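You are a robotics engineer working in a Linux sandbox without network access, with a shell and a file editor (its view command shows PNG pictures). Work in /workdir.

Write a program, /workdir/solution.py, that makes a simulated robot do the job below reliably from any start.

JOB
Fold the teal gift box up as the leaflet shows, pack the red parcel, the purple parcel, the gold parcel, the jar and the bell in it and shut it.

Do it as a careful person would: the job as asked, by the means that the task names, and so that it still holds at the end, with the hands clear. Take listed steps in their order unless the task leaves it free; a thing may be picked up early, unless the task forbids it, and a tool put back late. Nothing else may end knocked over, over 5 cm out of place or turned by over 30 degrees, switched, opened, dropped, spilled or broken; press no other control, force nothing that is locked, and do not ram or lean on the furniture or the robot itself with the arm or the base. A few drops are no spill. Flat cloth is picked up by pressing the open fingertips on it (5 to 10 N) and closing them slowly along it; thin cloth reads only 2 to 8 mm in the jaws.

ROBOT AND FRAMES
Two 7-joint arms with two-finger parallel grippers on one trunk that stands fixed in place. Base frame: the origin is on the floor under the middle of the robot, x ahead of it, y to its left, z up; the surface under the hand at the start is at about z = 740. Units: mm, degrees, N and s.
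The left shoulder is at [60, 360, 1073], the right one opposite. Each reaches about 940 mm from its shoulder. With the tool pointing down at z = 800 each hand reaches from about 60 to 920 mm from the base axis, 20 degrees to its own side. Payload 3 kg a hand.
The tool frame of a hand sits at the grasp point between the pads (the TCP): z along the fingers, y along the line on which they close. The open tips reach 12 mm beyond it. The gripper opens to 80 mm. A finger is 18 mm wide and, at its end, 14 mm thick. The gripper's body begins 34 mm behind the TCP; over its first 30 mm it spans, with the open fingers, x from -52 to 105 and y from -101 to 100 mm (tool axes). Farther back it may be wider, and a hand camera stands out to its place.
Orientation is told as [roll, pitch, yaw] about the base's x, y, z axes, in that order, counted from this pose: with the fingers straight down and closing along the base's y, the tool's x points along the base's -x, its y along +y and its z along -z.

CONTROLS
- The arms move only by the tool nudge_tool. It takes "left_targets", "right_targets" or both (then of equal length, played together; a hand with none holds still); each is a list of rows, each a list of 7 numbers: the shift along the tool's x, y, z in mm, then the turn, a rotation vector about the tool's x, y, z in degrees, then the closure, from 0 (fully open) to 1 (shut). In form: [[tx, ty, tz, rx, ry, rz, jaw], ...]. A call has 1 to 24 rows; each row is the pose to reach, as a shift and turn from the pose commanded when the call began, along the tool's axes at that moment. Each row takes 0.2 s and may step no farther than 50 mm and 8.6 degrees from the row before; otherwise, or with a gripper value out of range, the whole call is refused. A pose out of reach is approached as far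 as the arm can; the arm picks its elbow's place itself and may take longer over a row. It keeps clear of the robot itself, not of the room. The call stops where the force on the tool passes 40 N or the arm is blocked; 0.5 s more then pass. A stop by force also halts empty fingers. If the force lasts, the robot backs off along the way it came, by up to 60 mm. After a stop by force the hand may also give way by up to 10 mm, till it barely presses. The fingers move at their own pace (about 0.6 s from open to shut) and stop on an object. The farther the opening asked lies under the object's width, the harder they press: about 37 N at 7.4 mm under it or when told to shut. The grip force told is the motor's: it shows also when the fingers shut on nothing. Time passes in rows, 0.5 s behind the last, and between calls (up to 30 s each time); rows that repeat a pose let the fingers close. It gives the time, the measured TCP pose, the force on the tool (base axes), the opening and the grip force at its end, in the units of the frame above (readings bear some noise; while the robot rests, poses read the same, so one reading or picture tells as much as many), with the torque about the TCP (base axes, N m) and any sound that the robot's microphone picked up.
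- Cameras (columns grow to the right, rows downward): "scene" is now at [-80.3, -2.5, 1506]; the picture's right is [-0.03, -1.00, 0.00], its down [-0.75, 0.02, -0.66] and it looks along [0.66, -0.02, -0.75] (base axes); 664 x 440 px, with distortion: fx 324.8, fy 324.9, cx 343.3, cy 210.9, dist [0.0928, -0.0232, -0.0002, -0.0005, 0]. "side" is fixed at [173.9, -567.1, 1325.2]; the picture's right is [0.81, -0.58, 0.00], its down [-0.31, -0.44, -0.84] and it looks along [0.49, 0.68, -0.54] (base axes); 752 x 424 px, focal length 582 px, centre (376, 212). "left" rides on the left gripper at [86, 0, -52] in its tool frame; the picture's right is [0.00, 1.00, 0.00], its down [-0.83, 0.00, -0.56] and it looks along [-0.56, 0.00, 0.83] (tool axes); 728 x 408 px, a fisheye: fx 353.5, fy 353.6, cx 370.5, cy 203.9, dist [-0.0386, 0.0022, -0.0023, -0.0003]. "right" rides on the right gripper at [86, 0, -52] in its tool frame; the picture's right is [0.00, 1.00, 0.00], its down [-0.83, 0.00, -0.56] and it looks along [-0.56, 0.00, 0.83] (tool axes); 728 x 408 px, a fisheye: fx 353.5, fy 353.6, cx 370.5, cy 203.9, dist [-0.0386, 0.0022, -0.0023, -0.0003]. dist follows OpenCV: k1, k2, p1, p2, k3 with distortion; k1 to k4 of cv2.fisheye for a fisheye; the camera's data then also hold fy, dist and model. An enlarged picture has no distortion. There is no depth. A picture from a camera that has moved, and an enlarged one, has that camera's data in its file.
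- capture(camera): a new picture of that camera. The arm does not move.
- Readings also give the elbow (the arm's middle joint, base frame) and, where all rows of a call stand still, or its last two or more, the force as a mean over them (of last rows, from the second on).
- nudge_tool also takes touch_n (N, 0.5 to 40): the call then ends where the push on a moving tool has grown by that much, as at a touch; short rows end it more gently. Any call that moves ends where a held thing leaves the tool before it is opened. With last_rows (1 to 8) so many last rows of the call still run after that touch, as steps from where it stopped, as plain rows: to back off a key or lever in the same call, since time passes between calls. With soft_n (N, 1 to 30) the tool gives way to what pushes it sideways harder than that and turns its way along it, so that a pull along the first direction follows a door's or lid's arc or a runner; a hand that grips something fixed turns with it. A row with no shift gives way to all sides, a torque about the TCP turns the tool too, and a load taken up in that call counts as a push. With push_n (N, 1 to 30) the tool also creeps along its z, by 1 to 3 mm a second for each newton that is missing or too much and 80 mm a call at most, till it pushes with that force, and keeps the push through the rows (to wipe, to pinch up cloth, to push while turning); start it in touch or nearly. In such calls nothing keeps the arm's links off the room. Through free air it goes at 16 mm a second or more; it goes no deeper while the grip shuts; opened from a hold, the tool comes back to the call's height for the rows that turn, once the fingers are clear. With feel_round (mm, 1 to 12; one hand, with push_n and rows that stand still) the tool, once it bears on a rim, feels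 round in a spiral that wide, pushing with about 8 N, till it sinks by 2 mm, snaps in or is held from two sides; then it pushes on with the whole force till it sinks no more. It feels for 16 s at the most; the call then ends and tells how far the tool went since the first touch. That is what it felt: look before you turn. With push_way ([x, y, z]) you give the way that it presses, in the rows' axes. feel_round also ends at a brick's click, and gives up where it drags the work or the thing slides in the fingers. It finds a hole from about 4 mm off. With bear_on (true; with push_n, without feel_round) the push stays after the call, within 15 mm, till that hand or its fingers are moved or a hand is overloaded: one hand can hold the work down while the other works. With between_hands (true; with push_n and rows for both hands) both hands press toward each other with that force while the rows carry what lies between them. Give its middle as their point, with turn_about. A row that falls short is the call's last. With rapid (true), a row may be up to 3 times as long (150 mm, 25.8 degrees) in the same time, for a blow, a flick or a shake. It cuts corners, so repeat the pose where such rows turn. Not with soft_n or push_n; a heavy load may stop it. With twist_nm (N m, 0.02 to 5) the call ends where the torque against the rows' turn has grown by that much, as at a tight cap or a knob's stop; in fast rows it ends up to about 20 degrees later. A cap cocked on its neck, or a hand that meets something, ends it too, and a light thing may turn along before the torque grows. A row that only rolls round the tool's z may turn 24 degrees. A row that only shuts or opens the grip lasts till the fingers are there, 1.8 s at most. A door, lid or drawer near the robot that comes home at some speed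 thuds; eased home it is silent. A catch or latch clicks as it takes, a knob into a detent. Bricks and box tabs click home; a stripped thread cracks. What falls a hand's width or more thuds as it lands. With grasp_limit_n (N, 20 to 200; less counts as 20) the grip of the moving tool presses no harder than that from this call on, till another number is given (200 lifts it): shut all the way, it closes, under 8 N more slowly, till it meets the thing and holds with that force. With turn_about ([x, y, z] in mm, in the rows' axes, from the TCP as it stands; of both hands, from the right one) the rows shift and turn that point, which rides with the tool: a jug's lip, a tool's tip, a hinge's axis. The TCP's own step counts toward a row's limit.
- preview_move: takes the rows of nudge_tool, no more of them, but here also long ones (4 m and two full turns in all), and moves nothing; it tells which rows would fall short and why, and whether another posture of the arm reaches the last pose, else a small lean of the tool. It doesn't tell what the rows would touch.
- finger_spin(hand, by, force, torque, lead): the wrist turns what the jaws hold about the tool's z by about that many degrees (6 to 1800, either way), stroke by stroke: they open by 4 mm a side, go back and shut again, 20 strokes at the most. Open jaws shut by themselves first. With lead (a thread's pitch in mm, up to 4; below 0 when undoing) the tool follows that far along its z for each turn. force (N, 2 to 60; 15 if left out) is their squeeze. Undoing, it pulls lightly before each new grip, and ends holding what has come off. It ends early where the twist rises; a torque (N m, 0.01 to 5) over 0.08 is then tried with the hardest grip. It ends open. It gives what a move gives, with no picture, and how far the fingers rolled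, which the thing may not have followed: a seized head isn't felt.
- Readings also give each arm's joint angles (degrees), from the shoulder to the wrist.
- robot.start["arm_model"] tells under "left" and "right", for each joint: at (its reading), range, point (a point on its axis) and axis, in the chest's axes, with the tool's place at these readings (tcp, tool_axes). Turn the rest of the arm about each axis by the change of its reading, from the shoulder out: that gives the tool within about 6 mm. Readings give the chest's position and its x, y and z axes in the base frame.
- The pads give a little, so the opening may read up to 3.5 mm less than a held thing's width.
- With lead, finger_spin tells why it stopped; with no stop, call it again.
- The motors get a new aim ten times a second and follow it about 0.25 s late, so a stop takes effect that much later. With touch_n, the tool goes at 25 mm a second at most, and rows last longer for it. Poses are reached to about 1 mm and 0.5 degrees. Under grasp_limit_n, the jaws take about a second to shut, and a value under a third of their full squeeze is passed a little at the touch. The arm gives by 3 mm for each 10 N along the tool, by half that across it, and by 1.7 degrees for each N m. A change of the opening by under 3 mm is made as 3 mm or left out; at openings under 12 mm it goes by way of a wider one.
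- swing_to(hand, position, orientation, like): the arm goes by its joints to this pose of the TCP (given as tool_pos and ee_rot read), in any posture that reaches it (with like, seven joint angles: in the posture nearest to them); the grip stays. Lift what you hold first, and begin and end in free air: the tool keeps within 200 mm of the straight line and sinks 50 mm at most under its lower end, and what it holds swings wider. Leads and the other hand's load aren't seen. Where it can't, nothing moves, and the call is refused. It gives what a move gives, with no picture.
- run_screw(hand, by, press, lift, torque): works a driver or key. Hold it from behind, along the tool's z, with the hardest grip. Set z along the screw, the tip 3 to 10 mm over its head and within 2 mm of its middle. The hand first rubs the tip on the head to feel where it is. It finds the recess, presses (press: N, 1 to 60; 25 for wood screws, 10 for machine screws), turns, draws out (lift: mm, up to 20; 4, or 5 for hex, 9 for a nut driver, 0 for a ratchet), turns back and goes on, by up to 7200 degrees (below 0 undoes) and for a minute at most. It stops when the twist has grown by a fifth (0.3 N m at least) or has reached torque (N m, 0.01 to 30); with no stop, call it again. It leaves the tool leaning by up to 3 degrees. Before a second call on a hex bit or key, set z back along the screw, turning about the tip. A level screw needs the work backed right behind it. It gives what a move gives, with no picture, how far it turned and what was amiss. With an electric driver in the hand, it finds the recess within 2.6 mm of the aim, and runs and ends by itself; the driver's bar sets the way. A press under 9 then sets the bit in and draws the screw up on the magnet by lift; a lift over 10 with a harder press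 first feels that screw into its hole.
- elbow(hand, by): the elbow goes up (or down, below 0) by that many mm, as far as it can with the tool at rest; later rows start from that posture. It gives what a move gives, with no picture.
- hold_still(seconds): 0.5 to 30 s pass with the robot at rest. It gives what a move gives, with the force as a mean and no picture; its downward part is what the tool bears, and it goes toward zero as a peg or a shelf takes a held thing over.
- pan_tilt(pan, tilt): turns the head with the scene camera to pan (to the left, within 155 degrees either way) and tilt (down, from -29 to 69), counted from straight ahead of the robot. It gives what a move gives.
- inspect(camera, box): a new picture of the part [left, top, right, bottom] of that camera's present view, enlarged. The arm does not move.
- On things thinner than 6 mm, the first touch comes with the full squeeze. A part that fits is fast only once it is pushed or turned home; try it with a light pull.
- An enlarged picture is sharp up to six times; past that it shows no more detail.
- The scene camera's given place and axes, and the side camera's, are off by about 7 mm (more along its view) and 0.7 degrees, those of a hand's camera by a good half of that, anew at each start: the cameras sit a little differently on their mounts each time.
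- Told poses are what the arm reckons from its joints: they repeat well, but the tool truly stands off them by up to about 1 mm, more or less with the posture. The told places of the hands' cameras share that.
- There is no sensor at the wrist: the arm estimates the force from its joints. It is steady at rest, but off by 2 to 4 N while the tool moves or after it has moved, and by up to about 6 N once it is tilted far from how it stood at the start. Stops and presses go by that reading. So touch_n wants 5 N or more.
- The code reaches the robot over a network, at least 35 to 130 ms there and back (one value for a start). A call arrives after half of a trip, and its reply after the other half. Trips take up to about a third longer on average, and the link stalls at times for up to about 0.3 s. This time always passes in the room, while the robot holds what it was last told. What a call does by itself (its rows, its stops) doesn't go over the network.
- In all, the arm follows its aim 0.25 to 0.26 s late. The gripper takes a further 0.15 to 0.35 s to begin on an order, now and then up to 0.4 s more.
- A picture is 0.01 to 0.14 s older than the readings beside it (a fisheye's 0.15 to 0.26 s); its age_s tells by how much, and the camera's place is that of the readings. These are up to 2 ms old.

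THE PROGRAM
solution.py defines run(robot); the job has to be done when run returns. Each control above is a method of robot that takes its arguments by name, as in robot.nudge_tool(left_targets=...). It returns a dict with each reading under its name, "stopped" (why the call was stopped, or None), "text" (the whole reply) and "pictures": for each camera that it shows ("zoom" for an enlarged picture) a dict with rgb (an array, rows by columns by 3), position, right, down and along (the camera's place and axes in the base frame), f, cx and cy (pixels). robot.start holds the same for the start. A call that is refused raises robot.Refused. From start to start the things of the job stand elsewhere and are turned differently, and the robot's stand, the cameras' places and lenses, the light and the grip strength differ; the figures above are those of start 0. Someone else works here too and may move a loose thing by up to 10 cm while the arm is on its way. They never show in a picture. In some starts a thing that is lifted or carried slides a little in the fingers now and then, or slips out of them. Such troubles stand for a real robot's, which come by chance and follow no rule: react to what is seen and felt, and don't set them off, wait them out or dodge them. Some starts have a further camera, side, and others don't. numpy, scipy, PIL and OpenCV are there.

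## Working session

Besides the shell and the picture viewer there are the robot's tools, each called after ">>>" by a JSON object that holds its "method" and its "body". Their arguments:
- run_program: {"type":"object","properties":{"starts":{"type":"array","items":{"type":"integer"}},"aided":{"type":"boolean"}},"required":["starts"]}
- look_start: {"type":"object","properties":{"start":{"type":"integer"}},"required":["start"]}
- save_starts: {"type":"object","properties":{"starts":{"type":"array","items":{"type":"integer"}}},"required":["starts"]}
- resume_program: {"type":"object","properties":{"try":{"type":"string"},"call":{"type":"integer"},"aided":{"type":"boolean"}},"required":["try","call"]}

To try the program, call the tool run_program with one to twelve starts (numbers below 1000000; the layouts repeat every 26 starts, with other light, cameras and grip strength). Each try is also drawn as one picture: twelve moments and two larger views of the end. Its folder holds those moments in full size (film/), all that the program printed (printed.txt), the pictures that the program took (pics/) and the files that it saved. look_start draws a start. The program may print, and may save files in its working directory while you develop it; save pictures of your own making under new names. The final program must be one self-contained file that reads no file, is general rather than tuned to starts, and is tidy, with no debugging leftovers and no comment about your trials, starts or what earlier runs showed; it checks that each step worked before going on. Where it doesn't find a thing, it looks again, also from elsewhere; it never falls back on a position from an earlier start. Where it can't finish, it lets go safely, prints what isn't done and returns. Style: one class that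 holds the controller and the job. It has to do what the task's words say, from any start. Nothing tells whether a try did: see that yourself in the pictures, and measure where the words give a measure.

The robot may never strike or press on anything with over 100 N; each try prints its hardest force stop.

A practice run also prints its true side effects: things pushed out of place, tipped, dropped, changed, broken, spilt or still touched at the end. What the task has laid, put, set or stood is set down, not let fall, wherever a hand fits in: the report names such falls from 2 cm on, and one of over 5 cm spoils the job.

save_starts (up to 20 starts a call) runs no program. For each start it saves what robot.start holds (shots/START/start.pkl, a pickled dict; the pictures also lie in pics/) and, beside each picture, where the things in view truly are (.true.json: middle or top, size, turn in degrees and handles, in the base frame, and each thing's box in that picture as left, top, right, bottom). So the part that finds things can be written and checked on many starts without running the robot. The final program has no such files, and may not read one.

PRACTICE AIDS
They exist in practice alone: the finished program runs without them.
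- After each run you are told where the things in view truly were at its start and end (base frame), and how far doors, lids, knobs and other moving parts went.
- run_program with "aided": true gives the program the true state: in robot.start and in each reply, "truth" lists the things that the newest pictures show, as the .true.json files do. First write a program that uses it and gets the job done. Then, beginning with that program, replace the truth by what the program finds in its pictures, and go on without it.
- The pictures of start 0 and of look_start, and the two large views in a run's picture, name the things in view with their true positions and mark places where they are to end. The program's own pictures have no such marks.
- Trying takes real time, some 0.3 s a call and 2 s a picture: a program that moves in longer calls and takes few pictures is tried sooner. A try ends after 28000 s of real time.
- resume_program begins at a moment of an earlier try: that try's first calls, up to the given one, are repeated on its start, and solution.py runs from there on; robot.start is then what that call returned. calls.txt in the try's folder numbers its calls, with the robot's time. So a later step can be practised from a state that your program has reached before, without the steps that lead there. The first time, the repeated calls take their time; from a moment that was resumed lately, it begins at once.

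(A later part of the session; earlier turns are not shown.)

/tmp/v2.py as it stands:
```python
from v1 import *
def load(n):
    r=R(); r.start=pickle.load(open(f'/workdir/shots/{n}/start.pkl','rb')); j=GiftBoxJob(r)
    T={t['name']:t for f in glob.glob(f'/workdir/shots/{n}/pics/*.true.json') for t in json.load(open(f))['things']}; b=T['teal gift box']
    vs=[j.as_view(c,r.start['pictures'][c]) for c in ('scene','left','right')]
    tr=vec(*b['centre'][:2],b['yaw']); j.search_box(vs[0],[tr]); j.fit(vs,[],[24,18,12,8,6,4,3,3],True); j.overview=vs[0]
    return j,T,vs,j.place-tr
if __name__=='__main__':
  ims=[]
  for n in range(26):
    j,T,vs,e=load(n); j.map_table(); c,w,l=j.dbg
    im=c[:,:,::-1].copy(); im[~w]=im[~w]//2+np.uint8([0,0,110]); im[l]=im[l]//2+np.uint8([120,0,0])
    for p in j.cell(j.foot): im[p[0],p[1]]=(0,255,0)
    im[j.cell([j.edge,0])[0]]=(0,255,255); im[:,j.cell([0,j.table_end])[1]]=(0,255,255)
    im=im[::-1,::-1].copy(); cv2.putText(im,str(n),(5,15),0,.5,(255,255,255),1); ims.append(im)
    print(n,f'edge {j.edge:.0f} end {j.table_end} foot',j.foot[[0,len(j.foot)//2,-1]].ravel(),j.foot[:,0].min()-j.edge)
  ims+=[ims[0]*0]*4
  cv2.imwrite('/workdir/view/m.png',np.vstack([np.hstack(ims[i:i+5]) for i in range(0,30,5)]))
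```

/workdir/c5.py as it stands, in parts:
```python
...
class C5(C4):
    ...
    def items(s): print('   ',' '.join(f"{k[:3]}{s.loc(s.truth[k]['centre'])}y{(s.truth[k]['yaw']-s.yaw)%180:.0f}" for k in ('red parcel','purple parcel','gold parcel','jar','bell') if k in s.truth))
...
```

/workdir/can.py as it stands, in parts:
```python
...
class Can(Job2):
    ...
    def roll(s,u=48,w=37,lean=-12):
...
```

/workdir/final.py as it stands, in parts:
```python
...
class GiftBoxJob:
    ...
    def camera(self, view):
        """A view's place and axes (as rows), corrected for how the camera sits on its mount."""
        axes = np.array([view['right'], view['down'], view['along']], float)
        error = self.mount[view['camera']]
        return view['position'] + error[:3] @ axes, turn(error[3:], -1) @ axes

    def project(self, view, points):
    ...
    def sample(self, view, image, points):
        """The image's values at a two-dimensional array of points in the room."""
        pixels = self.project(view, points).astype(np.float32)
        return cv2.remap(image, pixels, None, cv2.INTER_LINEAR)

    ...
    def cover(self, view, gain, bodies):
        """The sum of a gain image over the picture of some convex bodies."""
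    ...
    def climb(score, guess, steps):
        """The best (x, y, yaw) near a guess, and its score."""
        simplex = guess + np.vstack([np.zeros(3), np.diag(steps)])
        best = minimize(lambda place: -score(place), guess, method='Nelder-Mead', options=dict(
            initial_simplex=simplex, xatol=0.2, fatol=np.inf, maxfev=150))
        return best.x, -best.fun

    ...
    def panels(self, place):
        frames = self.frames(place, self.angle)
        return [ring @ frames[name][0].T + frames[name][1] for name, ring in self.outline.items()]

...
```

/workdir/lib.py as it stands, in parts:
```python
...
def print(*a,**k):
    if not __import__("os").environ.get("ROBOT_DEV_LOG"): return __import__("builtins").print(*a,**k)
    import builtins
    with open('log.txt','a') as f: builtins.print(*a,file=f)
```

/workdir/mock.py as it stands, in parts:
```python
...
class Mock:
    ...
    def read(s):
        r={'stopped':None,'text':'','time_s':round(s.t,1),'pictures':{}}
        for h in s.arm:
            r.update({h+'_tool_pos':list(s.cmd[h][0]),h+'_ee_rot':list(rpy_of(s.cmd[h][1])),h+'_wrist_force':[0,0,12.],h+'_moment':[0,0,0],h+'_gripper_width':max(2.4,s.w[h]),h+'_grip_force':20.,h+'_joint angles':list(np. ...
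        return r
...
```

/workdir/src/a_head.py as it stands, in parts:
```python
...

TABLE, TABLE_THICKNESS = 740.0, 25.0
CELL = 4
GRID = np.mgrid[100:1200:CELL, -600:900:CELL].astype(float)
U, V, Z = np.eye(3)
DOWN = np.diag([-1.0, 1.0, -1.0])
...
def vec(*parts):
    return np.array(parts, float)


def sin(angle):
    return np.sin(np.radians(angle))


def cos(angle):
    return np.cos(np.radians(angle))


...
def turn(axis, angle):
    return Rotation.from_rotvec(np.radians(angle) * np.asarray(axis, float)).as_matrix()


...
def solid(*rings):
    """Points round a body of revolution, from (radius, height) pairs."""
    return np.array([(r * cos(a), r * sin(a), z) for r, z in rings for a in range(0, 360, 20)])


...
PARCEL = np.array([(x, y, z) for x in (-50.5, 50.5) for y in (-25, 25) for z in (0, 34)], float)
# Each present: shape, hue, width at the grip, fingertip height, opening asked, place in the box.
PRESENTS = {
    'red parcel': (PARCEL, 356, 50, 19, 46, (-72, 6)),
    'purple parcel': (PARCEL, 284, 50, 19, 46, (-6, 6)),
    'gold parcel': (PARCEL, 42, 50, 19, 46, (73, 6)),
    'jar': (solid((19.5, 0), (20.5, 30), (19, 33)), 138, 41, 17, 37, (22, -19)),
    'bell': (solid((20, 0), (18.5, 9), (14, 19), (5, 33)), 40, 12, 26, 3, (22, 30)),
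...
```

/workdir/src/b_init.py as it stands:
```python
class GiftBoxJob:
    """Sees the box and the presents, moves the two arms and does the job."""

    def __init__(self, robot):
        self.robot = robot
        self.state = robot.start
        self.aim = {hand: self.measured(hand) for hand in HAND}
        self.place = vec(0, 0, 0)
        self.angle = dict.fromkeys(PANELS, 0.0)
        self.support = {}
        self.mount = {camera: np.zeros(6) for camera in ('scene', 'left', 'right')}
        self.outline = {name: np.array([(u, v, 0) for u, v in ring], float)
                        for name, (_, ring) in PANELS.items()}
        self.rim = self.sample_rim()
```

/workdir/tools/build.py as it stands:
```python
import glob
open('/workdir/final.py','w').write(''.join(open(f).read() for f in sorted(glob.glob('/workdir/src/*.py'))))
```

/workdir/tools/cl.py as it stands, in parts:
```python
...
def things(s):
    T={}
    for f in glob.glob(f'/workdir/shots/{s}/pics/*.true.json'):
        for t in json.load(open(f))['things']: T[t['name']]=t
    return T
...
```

View /workdir/view/m.png

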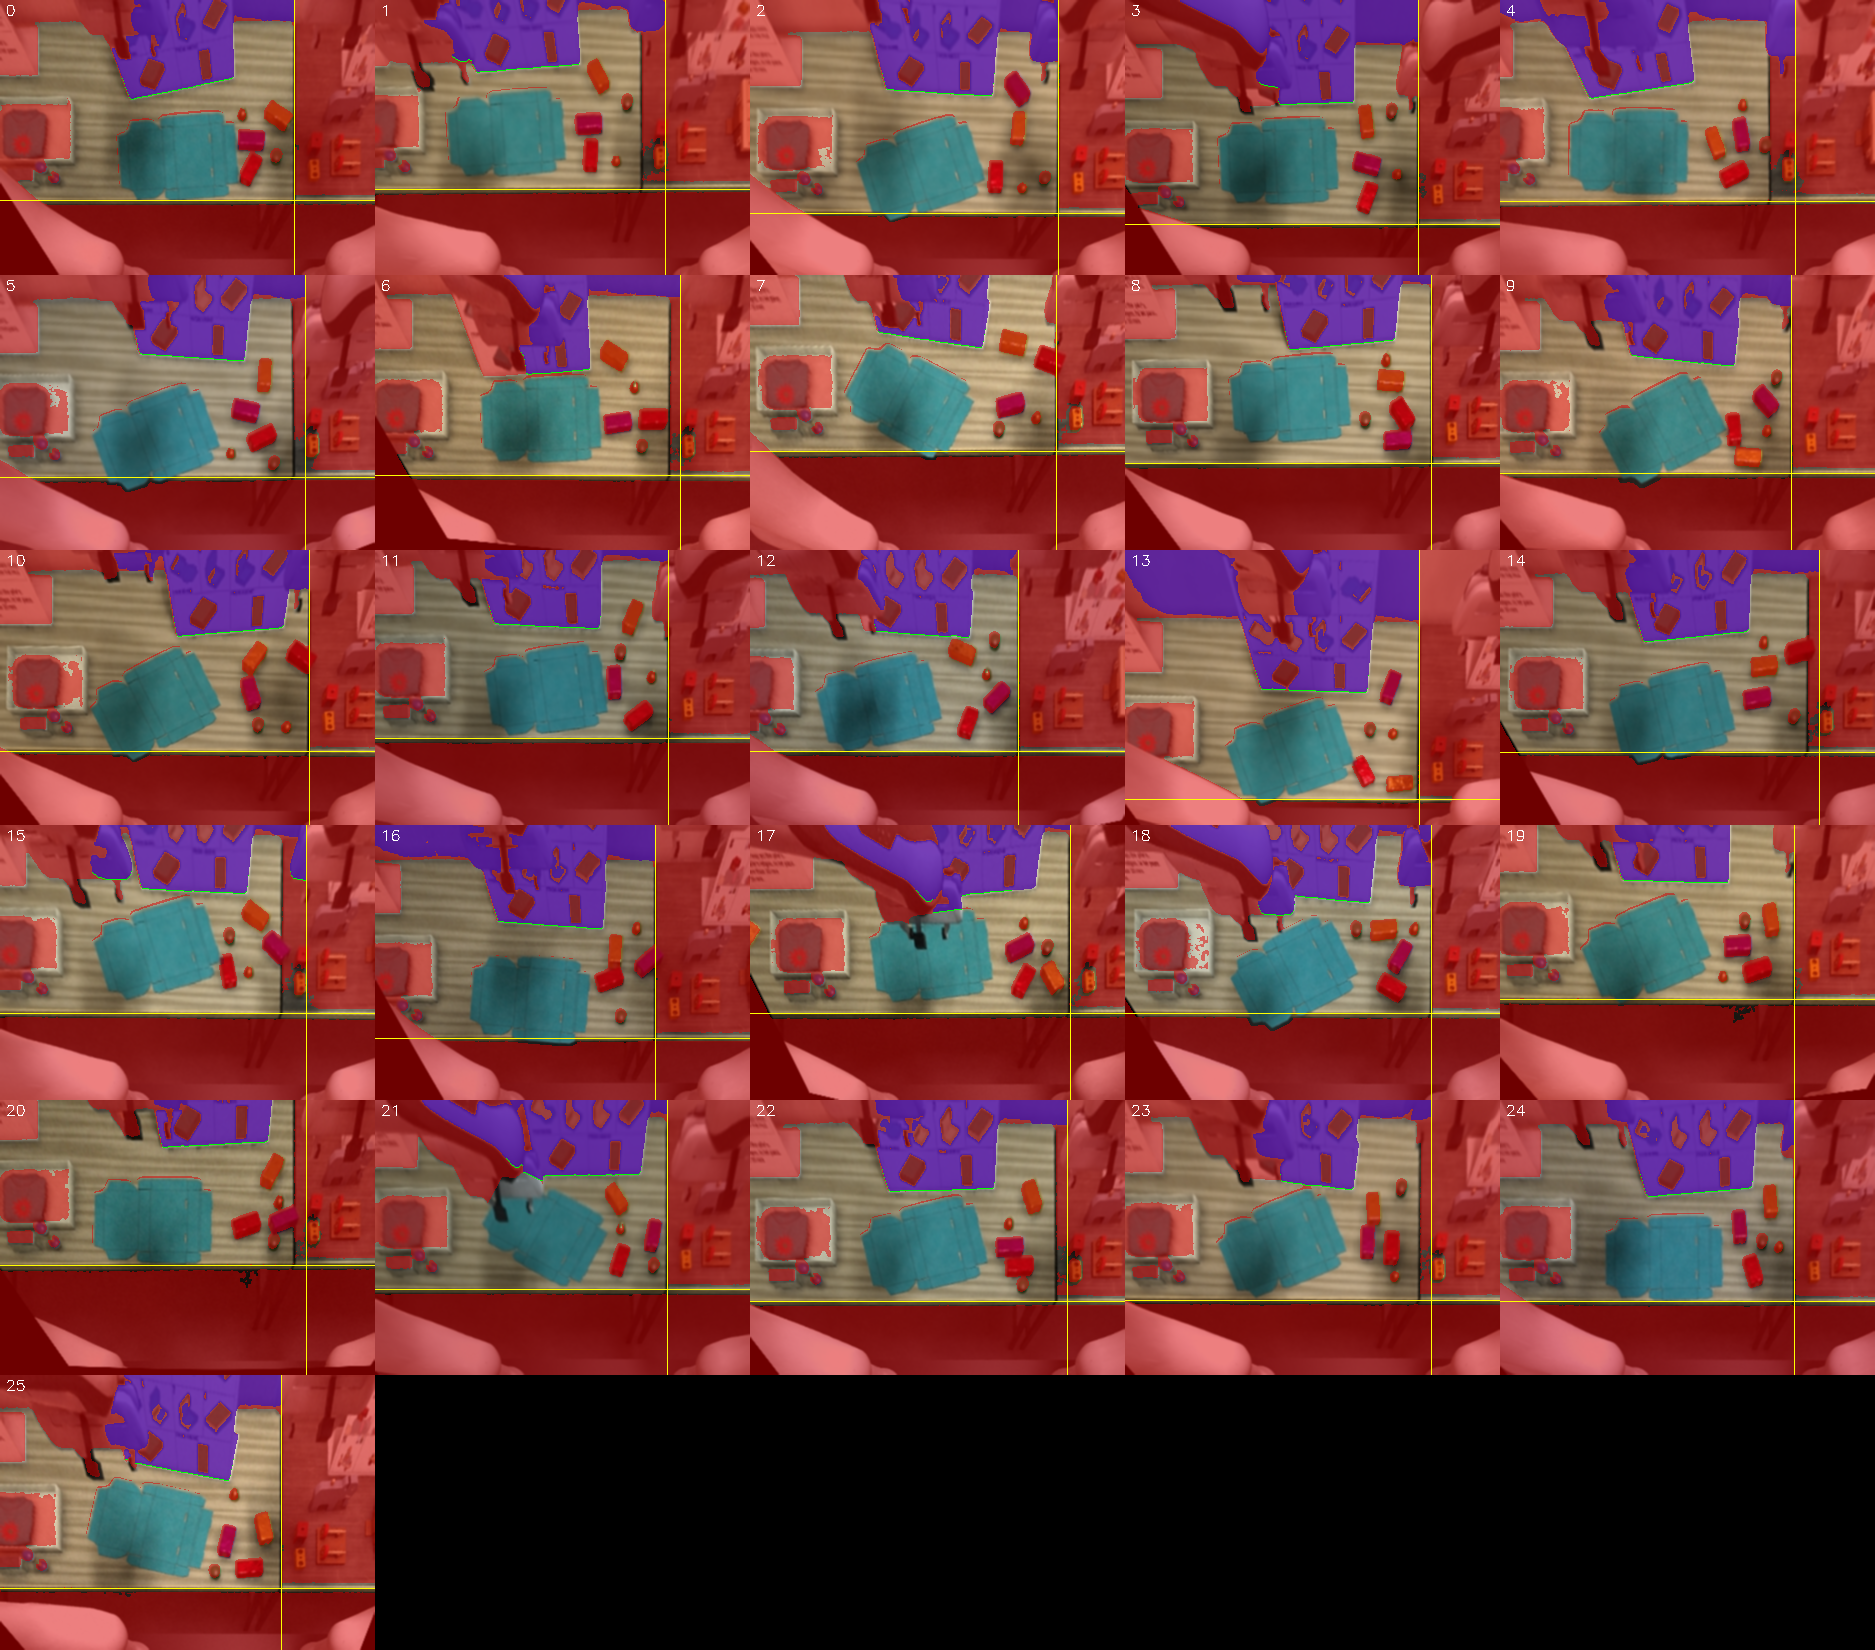

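```bash
cd /workdir && cat > src/d_table.py <<'E'
    # ------------------------------------------------------------------ seeing the table

    def survey(self):
        """From the overview: the table's front edge, its right end and what stands in the way."""
        xs, ys = GRID[:, 0, 0], GRID[0, :, 1]
        colour = self.sample(self.overview, self.overview['rgb'], GRID).astype(np.float32)
        warmth = np.log((colour[..., 0] + 8) / (colour[..., 2] + 8))
        light = colour.mean(-1)
        near = abs(ys - self.place[1]) < 330
        beside = (abs(xs - self.place[0]) < 150)[:, None] & near & (warmth > 0.1)
        warmth -= np.median(warmth[beside])
        light /= np.median(light[beside])
        wood = (warmth > -0.18) & (light > 0.55)
        lower_rim = xs[(wood[:, near].mean(1) > 0.3).argmax()] - CELL / 2
        eye = self.camera(self.overview)[0]
        self.edge = lower_rim + (lower_rim - eye[0]) * TABLE_THICKNESS / (eye[2] - TABLE)
        top = abs(xs - self.edge - 250) < 240
        grey = (np.median(warmth[top], 0) < -0.18) | (np.median(light[top], 0) < 0.4)
        self.table_end = ys[grey & (ys < self.place[1] - 300)].max(initial=ys[0])
        leftmost = max(panel[:, 1].max() for panel in self.panels(self.place))
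        self.things['left side'] = vec(self.edge, leftmost + 520, 0), vec(900, 500, 60), 0
        paper = (warmth < -0.2) & (light > 0.8) & (self.sample(
            self.overview, self.overview['teal'], GRID)[..., 1] < 0.2)
        paper &= (abs(xs - self.edge - 450) < 150)[:, None] & (ys > self.table_end + 30)
        paper = cv2.morphologyEx(np.uint8(paper), cv2.MORPH_OPEN, np.ones((3, 3), np.uint8))
        labels = cv2.connectedComponents(paper)[1]
        ahead = labels[:, near][paper[:, near] > 0]
        if ahead.size:
            sheet = np.float32(GRID[labels == np.bincount(ahead).argmax(), :2])
            hull = cv2.approxPolyDP(cv2.convexHull(sheet), 6, True)[:, 0]
            start, end = min(zip(hull, np.roll(hull, -1, 0)), key=lambda e: e[1][1] - e[0][1])
            yaw = np.degrees(np.arctan2(end[0] - start[0], start[1] - end[1]))
            middle = (start + end) / 2 + 200 * vec(cos(yaw), sin(yaw))
            half = vec(203, np.linalg.norm(end - start) / 2 + 5, 270)
            self.things['leaflet'] = vec(*middle, yaw), half, LEAFLET_SLOPE

    def clearance(self, points, but=None):
        """How far each point keeps from the things that stand on the table."""
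        gaps = []
        for name, (place, half, slope) in self.things.items():
            if name != but:
                local = (points - vec(*place[:2], TABLE)) @ turn(Z, place[2])
                local[..., 0] -= slope * local[..., 2]
                gaps.append((abs(local) - half).max(-1))
        return np.min(gaps, 0)

    @staticmethod
    def likeness(view, hue):
        """For each pixel, 1 where it has a present's colour, 0 on a glint and -1 elsewhere."""
        image = cv2.GaussianBlur(view['rgb'].astype(np.float32), (0, 0), 0.7)
        tone, strength, light = np.moveaxis(cv2.cvtColor(image + 3, cv2.COLOR_RGB2HSV), -1, 0)
        off = abs((tone - hue + 180) % 360 - 180)
        golden = abs(hue - 40) < 10
        match = np.minimum((strength - (0.63 if golden else 0.35)) * 12,
                           ((17 if hue % 356 < 60 else 32) - off) / 4)
        return np.where((image.min(-1) > 200) & (match < 0), 0, np.clip(match, -1, 1))

    @staticmethod
    def body(name, place, lift=0):
        return PRESENTS[name][0] @ turn(Z, place[2]).T + vec(*place[:2], TABLE + lift)

    def match_present(self, name, view, gain, guesses, lift=0):
        """Where a present covers the most of its colour, and the share of it that is seen."""
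        def score(place):
            return self.cover(view, gain, [self.body(name, place, lift)])

        place, best = self.climb(score, max(guesses, key=score), (8, 8, 12))
        place, best = self.climb(score, place, (2, 2, 3))
        full = self.cover(view, np.ones_like(gain), [self.body(name, place, lift)])
        return place, best / max(full, 1)

    def search_present(self, name, view, region):
        """The likeliest place of a present in a region of the table, or None."""
        gain = self.likeness(view, PRESENTS[name][1])
        if name == 'bell' and 'gold parcel' in self.things:
            hull = self.project(view, self.body('gold parcel', self.things['gold parcel'][0]))
            cv2.fillConvexPoly(gain, cv2.convexHull(np.int32(hull)), -1)
        size = int(PRESENTS[name][0][:, 0].max() * 1.6 / CELL) | 1
        plan = cv2.blur(np.maximum(self.sample(view, gain, GRID + 20 * Z), 0), (size, size))
        x, y, _ = GRID[np.unravel_index((plan * region).argmax(), plan.shape)]
        place, share = self.match_present(name, view, gain,
                                          [vec(x, y, yaw) for yaw in range(0, 180, 15)])
        self.dbg = share
        return place if share > 0.4 else None

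    def note_present(self, name, place):
        self.things[name] = place, abs(PRESENTS[name][0]).max(0), 0

E
python - <<'E'
s=open('/workdir/src/a_head.py').read()
s=s.replace("TABLE, TABLE_THICKNESS = 740.0, 25.0\nCELL = 4\nGRID = np.mgrid[100:1200:CELL, -600:900:CELL].astype(float)\n","TABLE, TABLE_THICKNESS, LEAFLET_SLOPE = 740.0, 25.0, 0.35\nCELL = 4\nGRID = np.dstack(np.mgrid[100:1200:CELL, -600:900:CELL, TABLE:TABLE + 1][..., 0]).astype(float)\n")
open('/workdir/src/a_head.py','w').write(s)
s=open('/workdir/src/b_init.py').read()
s=s.replace("        self.support = {}\n","        self.support = {}\n        self.things = {}\n")
open('/workdir/src/b_init.py','w').write(s)
E
cat > /tmp/v3.py <<'E'
from v2 import *
ims=[]; out={}
for n in range(26):
    j,T,vs,e=load(n); j.survey(); L=j.things['leaflet']; line=''
    reg=(GRID[...,1]>j.table_end-10)&(GRID[...,1]<j.place[1])&(abs(GRID[...,0]-j.edge-270)<280)
    for k in PRESENTS:
        p=j.search_present(k,vs[0],reg); t=T[k]; tr=vec(*t['centre'][:2],t['yaw'])
        if p is None: line+=f' {k[0]} NONE {j.dbg:.2f}'; continue
        j.note_present(k,p); d=p-tr-e*(1,1,0); d[2]=(d[2]+90)%180-90 if 'parcel' in k else 0
        line+=f' |{k[0]} {np.hypot(*d[:2]):.0f},{d[2]:.0f} {j.dbg:.1f}'
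        px=j.project(vs[2],j.body(k,p))
        if px.min()>5 and px[:,1].max()<290:
            q,sh=j.match_present(k,vs[2],j.likeness(vs[2],PRESENTS[k][1]),[p]); d=q-tr-e*(1,1,0); d[2]=(d[2]+90)%180-90 if 'parcel' in k else 0
            line+=f' H{np.hypot(*d[:2]):.0f},{d[2]:.0f} {sh:.1f}'
    print(n,f'E{j.edge:.0f} end{j.table_end:.0f} foot{L[0][0]-203:.0f},{L[0][1]:.0f},{L[0][2]:.0f} w{2*L[1][1]:.0f}',line)
E
python tools/build.py && cd /tmp && python v3.py
```

```text
0 E397 end-280 foot833,214,11 w414  |r 5,1 0.7 |p 5,-2 0.5 H6,-4 0.7 |g 7,-6 0.6 H4,-5 0.5 j NONE -0.09 b NONE -0.14
1 E446 end-168 foot920,298,5 w415  |r 10,1 0.7 H7,-0 0.7 p NONE 0.17 |g 6,-7 0.4 j NONE -0.52 b NONE -0.04
2 E348 end-336 foot821,126,-3 w423  |r 4,-1 0.8 p NONE 0.15 |g 7,-5 0.5 H1,3 0.7 j NONE -0.36 b NONE 0.30
3 E315 end-272 foot781,135,2 w302  |r 2,3 0.7 |p 10,4 0.4 H11,-5 0.5 |g 3,-7 0.5 j NONE -0.28 b NONE 0.40
4 E393 end-180 foot827,373,8 w390  |r 8,5 0.7 H2,-2 0.7 p NONE 0.35 |g 10,-3 0.5 H4,5 0.7 j NONE -0.20 b NONE -0.18
5 E397 end-276 foot865,112,-3 w419  |r 5,5 0.7 H4,-1 0.8 |p 6,-1 0.5 H13,-8 0.4 g NONE 0.28 j NONE 0.05 |b 345,0 1.0
6 E405 end-276 foot806,178,5 w263  |r 8,-4 0.7 H2,-0 0.7 p NONE 0.27 |g 6,6 0.6 j NONE -0.22 b NONE -0.03
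7 E513 end-328 foot929,136,-9 w411  |r 9,1 0.8 p NONE 0.30 |g 5,1 0.5 j NONE -0.19 b NONE 0.21
8 E459 end-328 foot912,49,4 w423  |r 6,-3 0.7 H5,-2 0.8 |p 8,-13 0.5 H5,-6 0.6 |g 6,-6 0.4 j NONE -0.15 b NONE -0.05
9 E405 end-268 foot848,144,-6 w412  |r 13,-3 0.7 H4,-0 0.7 p NONE 0.13 |g 12,0 0.6 j NONE -0.55 b NONE 0.32
10 E393 end-336 foot864,-9,4 w427  |r 10,3 0.8 H2,2 0.8 p NONE 0.35 |g 3,4 0.6 H3,-2 0.6 j NONE -0.08 |b 5,0 0.4
11 E446 end-276 foot893,277,-4 w263  |r 2,7 0.8 |p 3,-6 0.5 H13,6 0.4 g NONE 0.33 j NONE -0.10 |b 234,0 0.9
12 E405 end-176 foot854,193,-4 w379  |r 3,3 0.7 |p 8,9 0.5 H1,1 0.6 g NONE 0.33 j NONE -0.20 |b 110,0 1.0 H118,0 1.0
13 E208 end-276 foot633,134,-1 w430  |r 3,-1 0.7 p NONE 0.37 |g 5,4 0.5 j NONE -0.13 b NONE 0.06
14 E405 end-332 foot844,134,6 w416  |r 4,8 0.7 H3,-2 0.8 |p 6,-13 0.4 H7,-6 0.5 |g 4,-3 0.4 H4,-2 0.6 j NONE -0.03 b NONE -0.26
15 E447 end-228 foot931,167,-4 w307  |r 2,-6 0.7 H3,5 0.7 |p 3,-13 0.4 H3,-6 0.5 |g 4,-1 0.4 j NONE -0.31 b NONE -0.22
16 E348 end-220 foot793,210,-4 w355  |r 3,0 0.7 |p 11,7 0.5 H2,-3 0.7 |g 1,1 0.4 H6,0 0.6 j NONE 0.13 b NONE -0.04
17 E463 end-376 foot864,-7,22 w360  |r 2,4 0.7 H4,1 0.8 p NONE 0.31 |g 4,-2 0.6 H2,1 -0.1 j NONE -0.31 b NONE -0.17
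18 E446 end-328 foot853,122,9 w358  |r 2,-1 0.8 H3,-0 0.9 |p 4,4 0.5 H10,3 0.5 |g 4,-8 0.4 H3,1 0.7 j NONE -0.05 b NONE -0.14
19 E504 end-280 foot969,190,-1 w430  |r 4,4 0.7 H3,-1 0.7 p NONE 0.26 |g 4,-7 0.5 H4,-2 0.6 j NONE -0.35 b NONE 0.00
20 E562 end-276 foot1017,45,3 w431  |r 5,-3 0.7 H4,-2 0.8 p NONE 0.36 |g 7,8 0.6 j NONE -0.13 b NONE 0.10
21 E442 end-268 foot846,85,13 w420  |r 4,2 0.6 H6,0 0.7 p NONE 0.39 g NONE 0.33 j NONE -0.11 |b 91,0 1.0
22 E393 end-324 foot833,140,1 w418  |r 4,0 0.8 |p 6,-4 0.5 H11,-6 0.5 |g 4,-10 0.4 j NONE 0.12 b NONE -0.25
23 E414 end-280 foot851,122,-8 w252  |r 2,-1 0.8 H2,4 0.8 |p 11,-5 0.4 H11,3 0.5 g NONE 0.20 j NONE -0.57 |b 283,0 1.0 H281,0 1.0
24 E393 end-280 foot822,129,4 w391  |r 2,-2 0.8 |p 4,-4 0.5 H10,8 0.4 g NONE 0.24 j NONE -0.21 |b 197,0 1.0
25 E360 end-224 foot802,134,-10 w391  |r 1,-3 0.7 |p 15,6 0.4 H7,0 0.5 |g 2,-4 0.6 H1,1 0.1 j NONE -0.01 b NONE -0.03
```

```bash
cd /tmp && cat > v4.py <<'E'
from v2 import *
S={k:[] for k in list(PRESENTS)+['wood']}; crops=[]
for n in range(26):
    j,T,vs,e=load(n)
    for v in (vs[0],vs[2]):
        hsv=cv2.cvtColor(v['rgb'].astype(np.float32)+3,cv2.COLOR_RGB2HSV)
        for k in PRESENTS:
            t=T[k]; tr=vec(*t['centre'][:2],t['yaw'])+e*(1,1,0); px=j.project(v,j.body(k,tr))
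            if px.min()<25 or (v is vs[2] and px[:,1].max()>290): continue
            m=np.zeros(hsv.shape[:2],np.uint8); cv2.fillConvexPoly(m,cv2.convexHull(np.int32(px)),1)
            S[k].append(hsv[cv2.erode(m,np.ones((5,5),np.uint8))>0])
            if k in('bell',): S['wood'].append(hsv[cv2.dilate(m,np.ones((15,15),np.uint8))>cv2.dilate(m,np.ones((9,9),np.uint8))])
            if k in ('jar','bell','gold parcel') and v is vs[2]:
                c=px.mean(0).astype(int); im=v['rgb'][:,:,::-1].copy(); cv2.polylines(im,[cv2.convexHull(np.int32(px))],True,(255,255,255),1); r=60 if 'parcel' in k else 30
                im=im[max(c[1]-r,0):c[1]+r,max(c[0]-r,0):c[0]+r]; crops.append(cv2.resize(im,(180,180)))
    if n in (0,3,7,20):
        xs=np.arange(-40,30,3)+{0:411,3:312,7:506,20:563}[n]; P=np.dstack(np.broadcast_arrays(xs[:,None],np.arange(-200,0,4)[None],740)).astype(float)
        print(n,xs[0],j.sample(vs[0],vs[0]['rgb'],P).mean((1,2)).astype(int))
for k,a in S.items():
    a=np.vstack(a); h=(a[:,0]+30)%360-30
    print(k,'hue',np.percentile(h,[2,10,50,90,98]),'sat',100*np.percentile(a[:,1],[2,10,50,90,98]),'v',np.percentile(a[:,2],[2,10,50,90,98]))
crops=crops[:40]; cv2.imwrite('/workdir/view/m.png',np.vstack([np.hstack(crops[i:i+8]) for i in range(0,len(crops)//8*8,8)]))
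E
python v4.py
```

```text
0 371 [ 18  17  18  36  62  65  65  63  70 112 155 159 145 132 127 123 119 118 120 122 125 130 134 136]
3 272 [ 17  17  17  17  16  27  50  53  51  53 100 141 137 122 113 109 105 102 101 102 102 104 108 109]
7 466 [ 27  25  24  33  59  75  75  73  70  68  89 143 177 175 160 149 143 138 134 132 132 132 135 141]
20 523 [ 62  63  62  62  61  58  73 123 153 151 132 120 118 115 111 112 114 116 119 125 130 132 132 130]
red parcel hue [-10.   -8.8  -7.2   5.2  22.7] sat [32.3 63.5 91.7 95.1 97.2] v [ 79.  96. 142. 207. 249.]
purple parcel hue [-23.7 275.7 290.1 314.7 325.5] sat [24.6 43.8 87.1 91.1 95.1] v [ 61.  80. 123. 183. 241.]
gold parcel hue [32.  35.2 41.4 46.4 60.5] sat [27.2 55.6 79.3 86.1 91.4] v [ 97. 120. 176. 236. 250.]
jar hue [ 49.1  67.2 129.7 136.4 144.8] sat [21.5 35.  52.7 60.5 64.6] v [ 46.  57. 119. 179. 216.]
bell hue [31.8 33.4 36.7 42.4 50.3] sat [28.7 56.2 77.3 84.  87.8] v [ 65.  86. 124. 198. 258.]
wood hue [31.4 33.9 37.9 42.6 48. ] sat [20.2 23.  30.3 39.7 64.9] v [ 85. 109. 166. 205. 229.]
```

View /workdir/view/m.png

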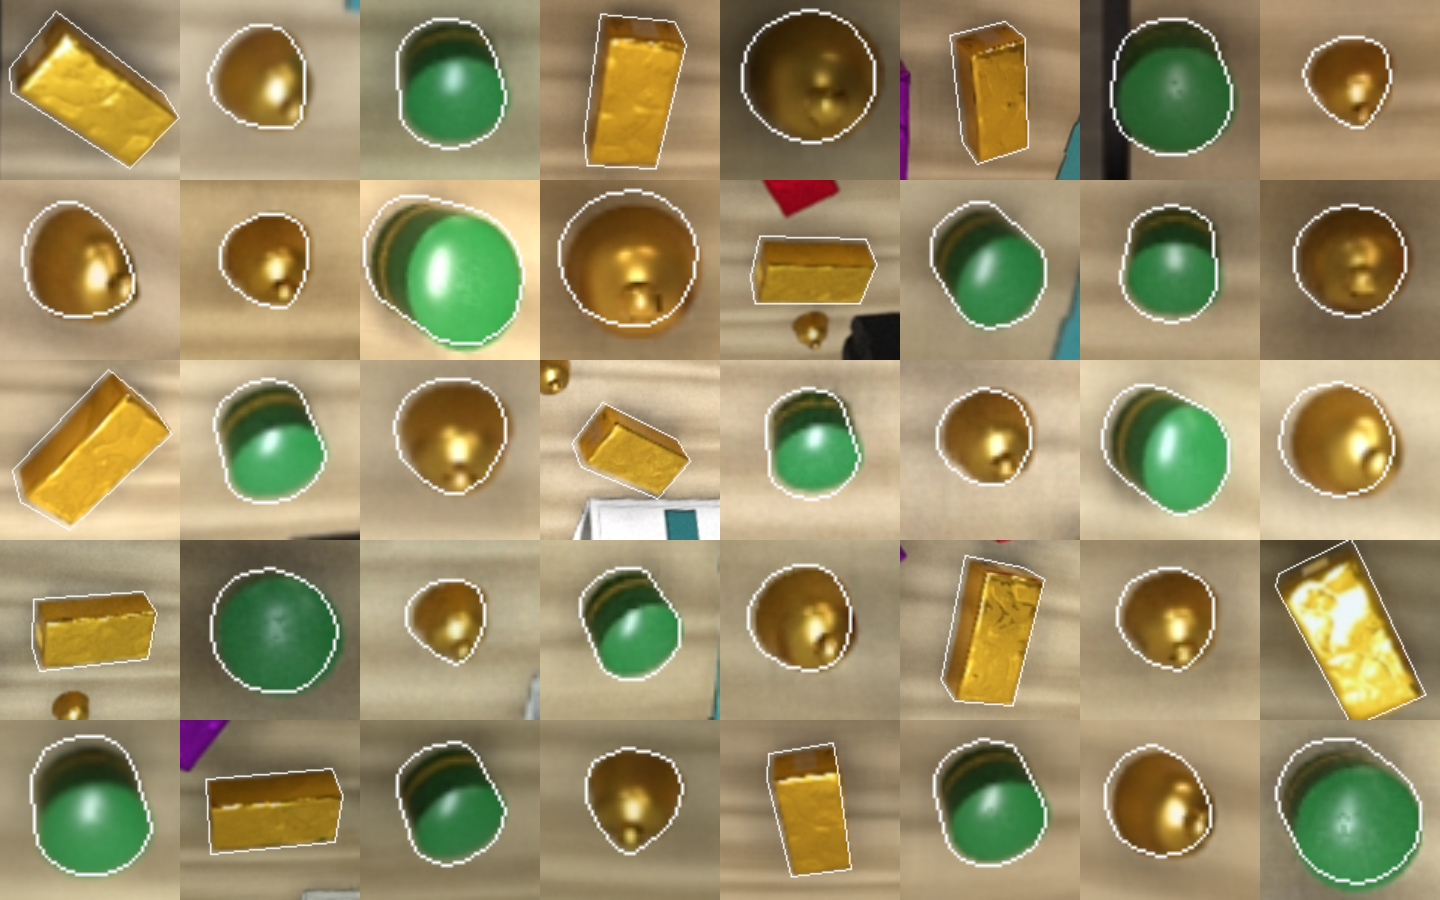

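```bash
cd /workdir && python - <<'E'
s=open('src/a_head.py').read()
a=s.index("# Each present:")
s=s[:a]+'''# Each present: its shape; its hue, hue range and least saturation; its width where it is held,
# the fingertips' height there and the opening that holds it gently; its place in the box.
PRESENTS = {
    'red parcel': (PARCEL, (0, 22, 0.55), (50, 19, 46), (-72, 6)),
    'purple parcel': (PARCEL, (300, 38, 0.45), (50, 19, 46), (-6, 6)),
    'gold parcel': (PARCEL, (41, 18, 0.56), (50, 19, 46), (73, 6)),
    'jar': (solid((19.5, 0), (20.5, 30), (19, 33)), (108, 48, 0.22), (41, 17, 37), (22, -19)),
    'bell': (solid((20, 0), (19, 9), (15, 19), (5, 33)), (38, 18, 0.55), (12, 26, 3), (22, 30)),
}


'''
open('src/a_head.py','w').write(s)
s=open('src/d_table.py').read()
a=s.index("    def likeness"); b=s.index("    @staticmethod\n    def body")
s=s[:a]+'''    def likeness(view, name):
        """For each pixel, 1 where it has a present's colour, 0 on a glint and -1 elsewhere."""
        hue, hue_range, least = PRESENTS[name][1]
        image = cv2.GaussianBlur(view['rgb'].astype(np.float32), (0, 0), 0.7)
        tone, saturation, _ = np.moveaxis(cv2.cvtColor(image + 3, cv2.COLOR_RGB2HSV), -1, 0)
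        off = abs((tone - hue + 180) % 360 - 180)
        match = np.minimum((saturation - least) * 12, (hue_range - off) / 4)
        return np.where((image.max(-1) > 240) & (match < 0), 0, np.clip(match, -1, 1))

'''+s[b:]
s=s.replace("self.likeness(view, PRESENTS[name][1])","self.likeness(view, name)").replace("(light > 0.55)","(light > 0.8)")
open('src/d_table.py','w').write(s)
E
sed -i "s/PRESENTS\[k\]\[1\])/k)/" /tmp/v3.py; python tools/build.py && cd /tmp && python v3.py
```

```text
0 E409 end-280 foot833,214,11 w414  |r 2,5 0.7 |p 4,-5 0.6 H5,-4 0.6 |g 6,1 0.7 H3,-4 0.6 |j 7,0 0.7 b NONE 0.20
1 E463 end-168 foot920,298,5 w415  |r 10,2 0.6 H5,1 0.7 |p 9,-3 0.4 H6,-5 0.6 |g 10,-7 0.6 |j 9,0 0.5 H1,0 0.8 b NONE 0.33
2 E360 end-336 foot821,126,-3 w423  |r 2,-2 0.8 |p 12,-10 0.5 |g 8,-2 0.7 H1,2 0.8 |j 5,0 0.5 |b 4,0 0.7
3 E315 end-272 foot781,135,2 w302  |r 3,3 0.7 |p 0,6 0.6 H6,-5 0.6 |g 5,-4 0.7 |j 10,0 0.5 |b 1,0 0.7 H2,0 0.8
4 E409 end-180 foot827,373,8 w390  |r 7,3 0.7 H2,-2 0.8 |p 5,-7 0.5 H5,4 0.6 |g 3,-0 0.7 H4,3 0.8 |j 13,0 0.8 H1,0 0.9 b NONE 0.23
5 E410 end-276 foot865,112,-3 w419  |r 2,5 0.6 H4,-1 0.7 |p 4,1 0.5 H5,-6 0.7 |g 6,-5 0.5 |j 6,0 0.8 b NONE 0.03
6 E409 end-280 foot806,178,5 w263  |r 6,-2 0.8 H2,-0 0.7 |p 4,-8 0.6 H6,-7 0.6 |g 5,1 0.7 |j 5,0 0.6 b NONE 0.30
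7 E517 end-328 foot929,136,-9 w411  |r 4,3 0.7 |p 6,-9 0.5 H6,-2 0.7 |g 6,2 0.7 |j 7,0 0.7 H9,0 0.7 |b 5,0 0.5 H3,0 0.9
8 E463 end-328 foot912,49,4 w423  |r 9,-0 0.7 H5,-2 0.7 |p 4,-5 0.6 H5,-5 0.6 |g 2,-1 0.6 H6,-0 0.7 |j 7,0 0.6 H6,0 0.5 b NONE 0.26
9 E422 end-268 foot848,144,-6 w412  |r 10,-3 0.7 H3,2 0.7 |p 14,-10 0.4 H4,-4 0.6 |g 11,-2 0.8 j NONE 0.28 |b 9,0 0.7 H2,0 0.8
10 E409 end-336 foot864,-9,4 w427  |r 9,8 0.7 H2,0 0.7 |p 7,-6 0.6 H7,1 0.6 |g 7,-0 0.8 H4,0 0.7 |j 3,0 0.8 |b 5,0 0.7
11 E459 end-276 foot893,277,-4 w263  |r 1,7 0.6 |p 2,-6 0.5 H4,7 0.6 |g 6,6 0.5 |j 7,0 0.8 b NONE 0.12
12 E405 end-176 foot854,193,-4 w379  |r 5,6 0.5 |p 8,8 0.5 H4,-1 0.6 |g 5,23 0.5 H4,-3 0.7 |j 4,0 0.7 H2,0 0.6 b NONE -0.20
13 E208 end-276 foot633,134,-1 w430  |r 0,-7 0.6 |p 4,5 0.5 H5,3 0.6 |g 3,0 0.6 |j 3,0 0.6 H3,0 0.6 b NONE 0.34
14 E405 end-332 foot844,134,6 w416  |r 8,6 0.6 H4,-2 0.7 |p 3,-10 0.5 H5,-4 0.6 |g 2,-3 0.6 H4,2 0.7 |j 5,0 0.9 H2,0 1.0 b NONE 0.09
15 E463 end-228 foot931,167,-4 w307  |r 2,-7 0.6 H4,3 0.7 |p 3,-13 0.5 H3,-5 0.6 |g 4,2 0.6 |j 2,0 0.7 H1,0 0.7 b NONE 0.14
16 E364 end-220 foot793,210,-4 w355  |r 2,-2 0.7 |p 1,6 0.6 H1,3 0.7 |g 3,-3 0.6 H4,1 0.7 |j 2,0 0.9 b NONE 0.24
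17 E463 end-376 foot864,-7,22 w360  |r 2,3 0.7 H3,3 0.7 |p 3,9 0.5 H8,-0 0.7 |g 3,4 0.7 H3,1 0.3 |j 10,0 0.7 H5,0 0.6 b NONE 0.14
18 E463 end-328 foot853,122,9 w358  |r 3,2 0.7 H3,-1 0.9 |p 2,6 0.5 H4,3 0.6 |g 4,-8 0.6 H2,0 0.7 |j 4,0 0.8 H2,0 0.7 b NONE 0.15
19 E521 end-280 foot969,190,-1 w430  |r 4,4 0.7 H1,-3 0.7 |p 2,-5 0.5 H5,-4 0.7 |g 3,-4 0.7 H3,-1 0.7 |j 8,0 0.5 H2,0 0.6 b NONE 0.33
20 E562 end-276 foot1017,45,3 w431  |r 5,-3 0.7 H5,-1 0.7 |p 9,7 0.6 H6,-1 0.7 |g 7,4 0.7 |j 8,0 0.7 H5,0 0.8 b NONE 0.34
21 E455 end-268 foot846,85,13 w420  |r 6,2 0.4 H5,1 0.7 p NONE 0.33 |g 8,-5 0.5 |j 5,0 0.8 H4,0 0.9 b NONE -0.21
22 E409 end-324 foot833,140,1 w418  |r 6,-3 0.7 |p 2,-7 0.6 H4,-5 0.6 |g 6,-8 0.6 |j 6,0 0.9 b NONE 0.03
23 E414 end-280 foot851,122,-8 w252  |r 4,-4 0.7 H1,4 0.7 |p 6,-4 0.6 H6,4 0.6 |g 5,-5 0.4 H4,4 0.7 |j 11,0 0.5 H4,0 0.6 b NONE 0.37
24 E405 end-280 foot822,129,4 w391  |r 2,-6 0.5 p NONE 0.39 |g 2,-8 0.5 |j 4,0 0.7 H2,0 0.7 b NONE 0.15
25 E360 end-224 foot802,134,-10 w391  |r 2,-4 0.7 |p 2,6 0.5 |g 2,-2 0.8 H1,1 0.5 |j 1,0 0.7 b NONE 0.29
```

```bash
cd /tmp && cat > v5.py <<'E'
from v2 import *
crops=[]
for n in range(26):
    j,T,vs,e=load(n); v=vs[2]
    for k in ('purple parcel','red parcel'):
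        t=T[k]; tr=vec(*t['centre'][:2],t['yaw'])+e*(1,1,0); px=j.project(v,j.body(k,tr))
        if px.min()<25 or px[:,1].max()>290: continue
        g=j.likeness(v,k); q,sh=j.match_present(k,v,g,[tr]); c=px.mean(0).astype(int); r=65
        cut=lambda im:cv2.resize(im[max(c[1]-r,0):c[1]+r,max(c[0]-r,0):c[0]+r],(260,260))
        im=v['rgb'][:,:,::-1].copy(); gi=cv2.cvtColor(np.uint8(g*127+127),cv2.COLOR_GRAY2BGR)
        cv2.polylines(gi,[cv2.convexHull(np.int32(px))],True,(0,255,0),1); cv2.polylines(gi,[cv2.convexHull(np.int32(j.project(v,j.body(k,q))))],True,(0,0,255),1)
        crops+=[cut(im),cut(gi)]
        if len(crops)<6: print(t['size'])
crops=crops[:18]; cv2.imwrite('/workdir/view/m.png',np.vstack([np.hstack(crops[i:i+6]) for i in range(0,len(crops)//6*6,6)]))
E
python v5.py; python - <<'E'
import json,glob
for k in ('red parcel','purple parcel','gold parcel','jar','bell','teal gift box'):
    print(k,{tuple(t['size']) for f in glob.glob('/workdir/shots/*/pics/*.true.json') for t in json.load(open(f))['things'] if t['name']==k})
E
```

```text
[101.0, 50.0, 34.0]
[101.0, 50.0, 34.0]
red parcel {(101.0, 50.0, 34.0)}
purple parcel {(101.0, 50.0, 34.0)}
gold parcel {(101.0, 50.0, 34.0)}
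jar {(41.0, 41.0, 33.0)}
bell {(40.0, 40.0, 34.0)}
teal gift box {(243.0, 148.0, 3.0)}
```

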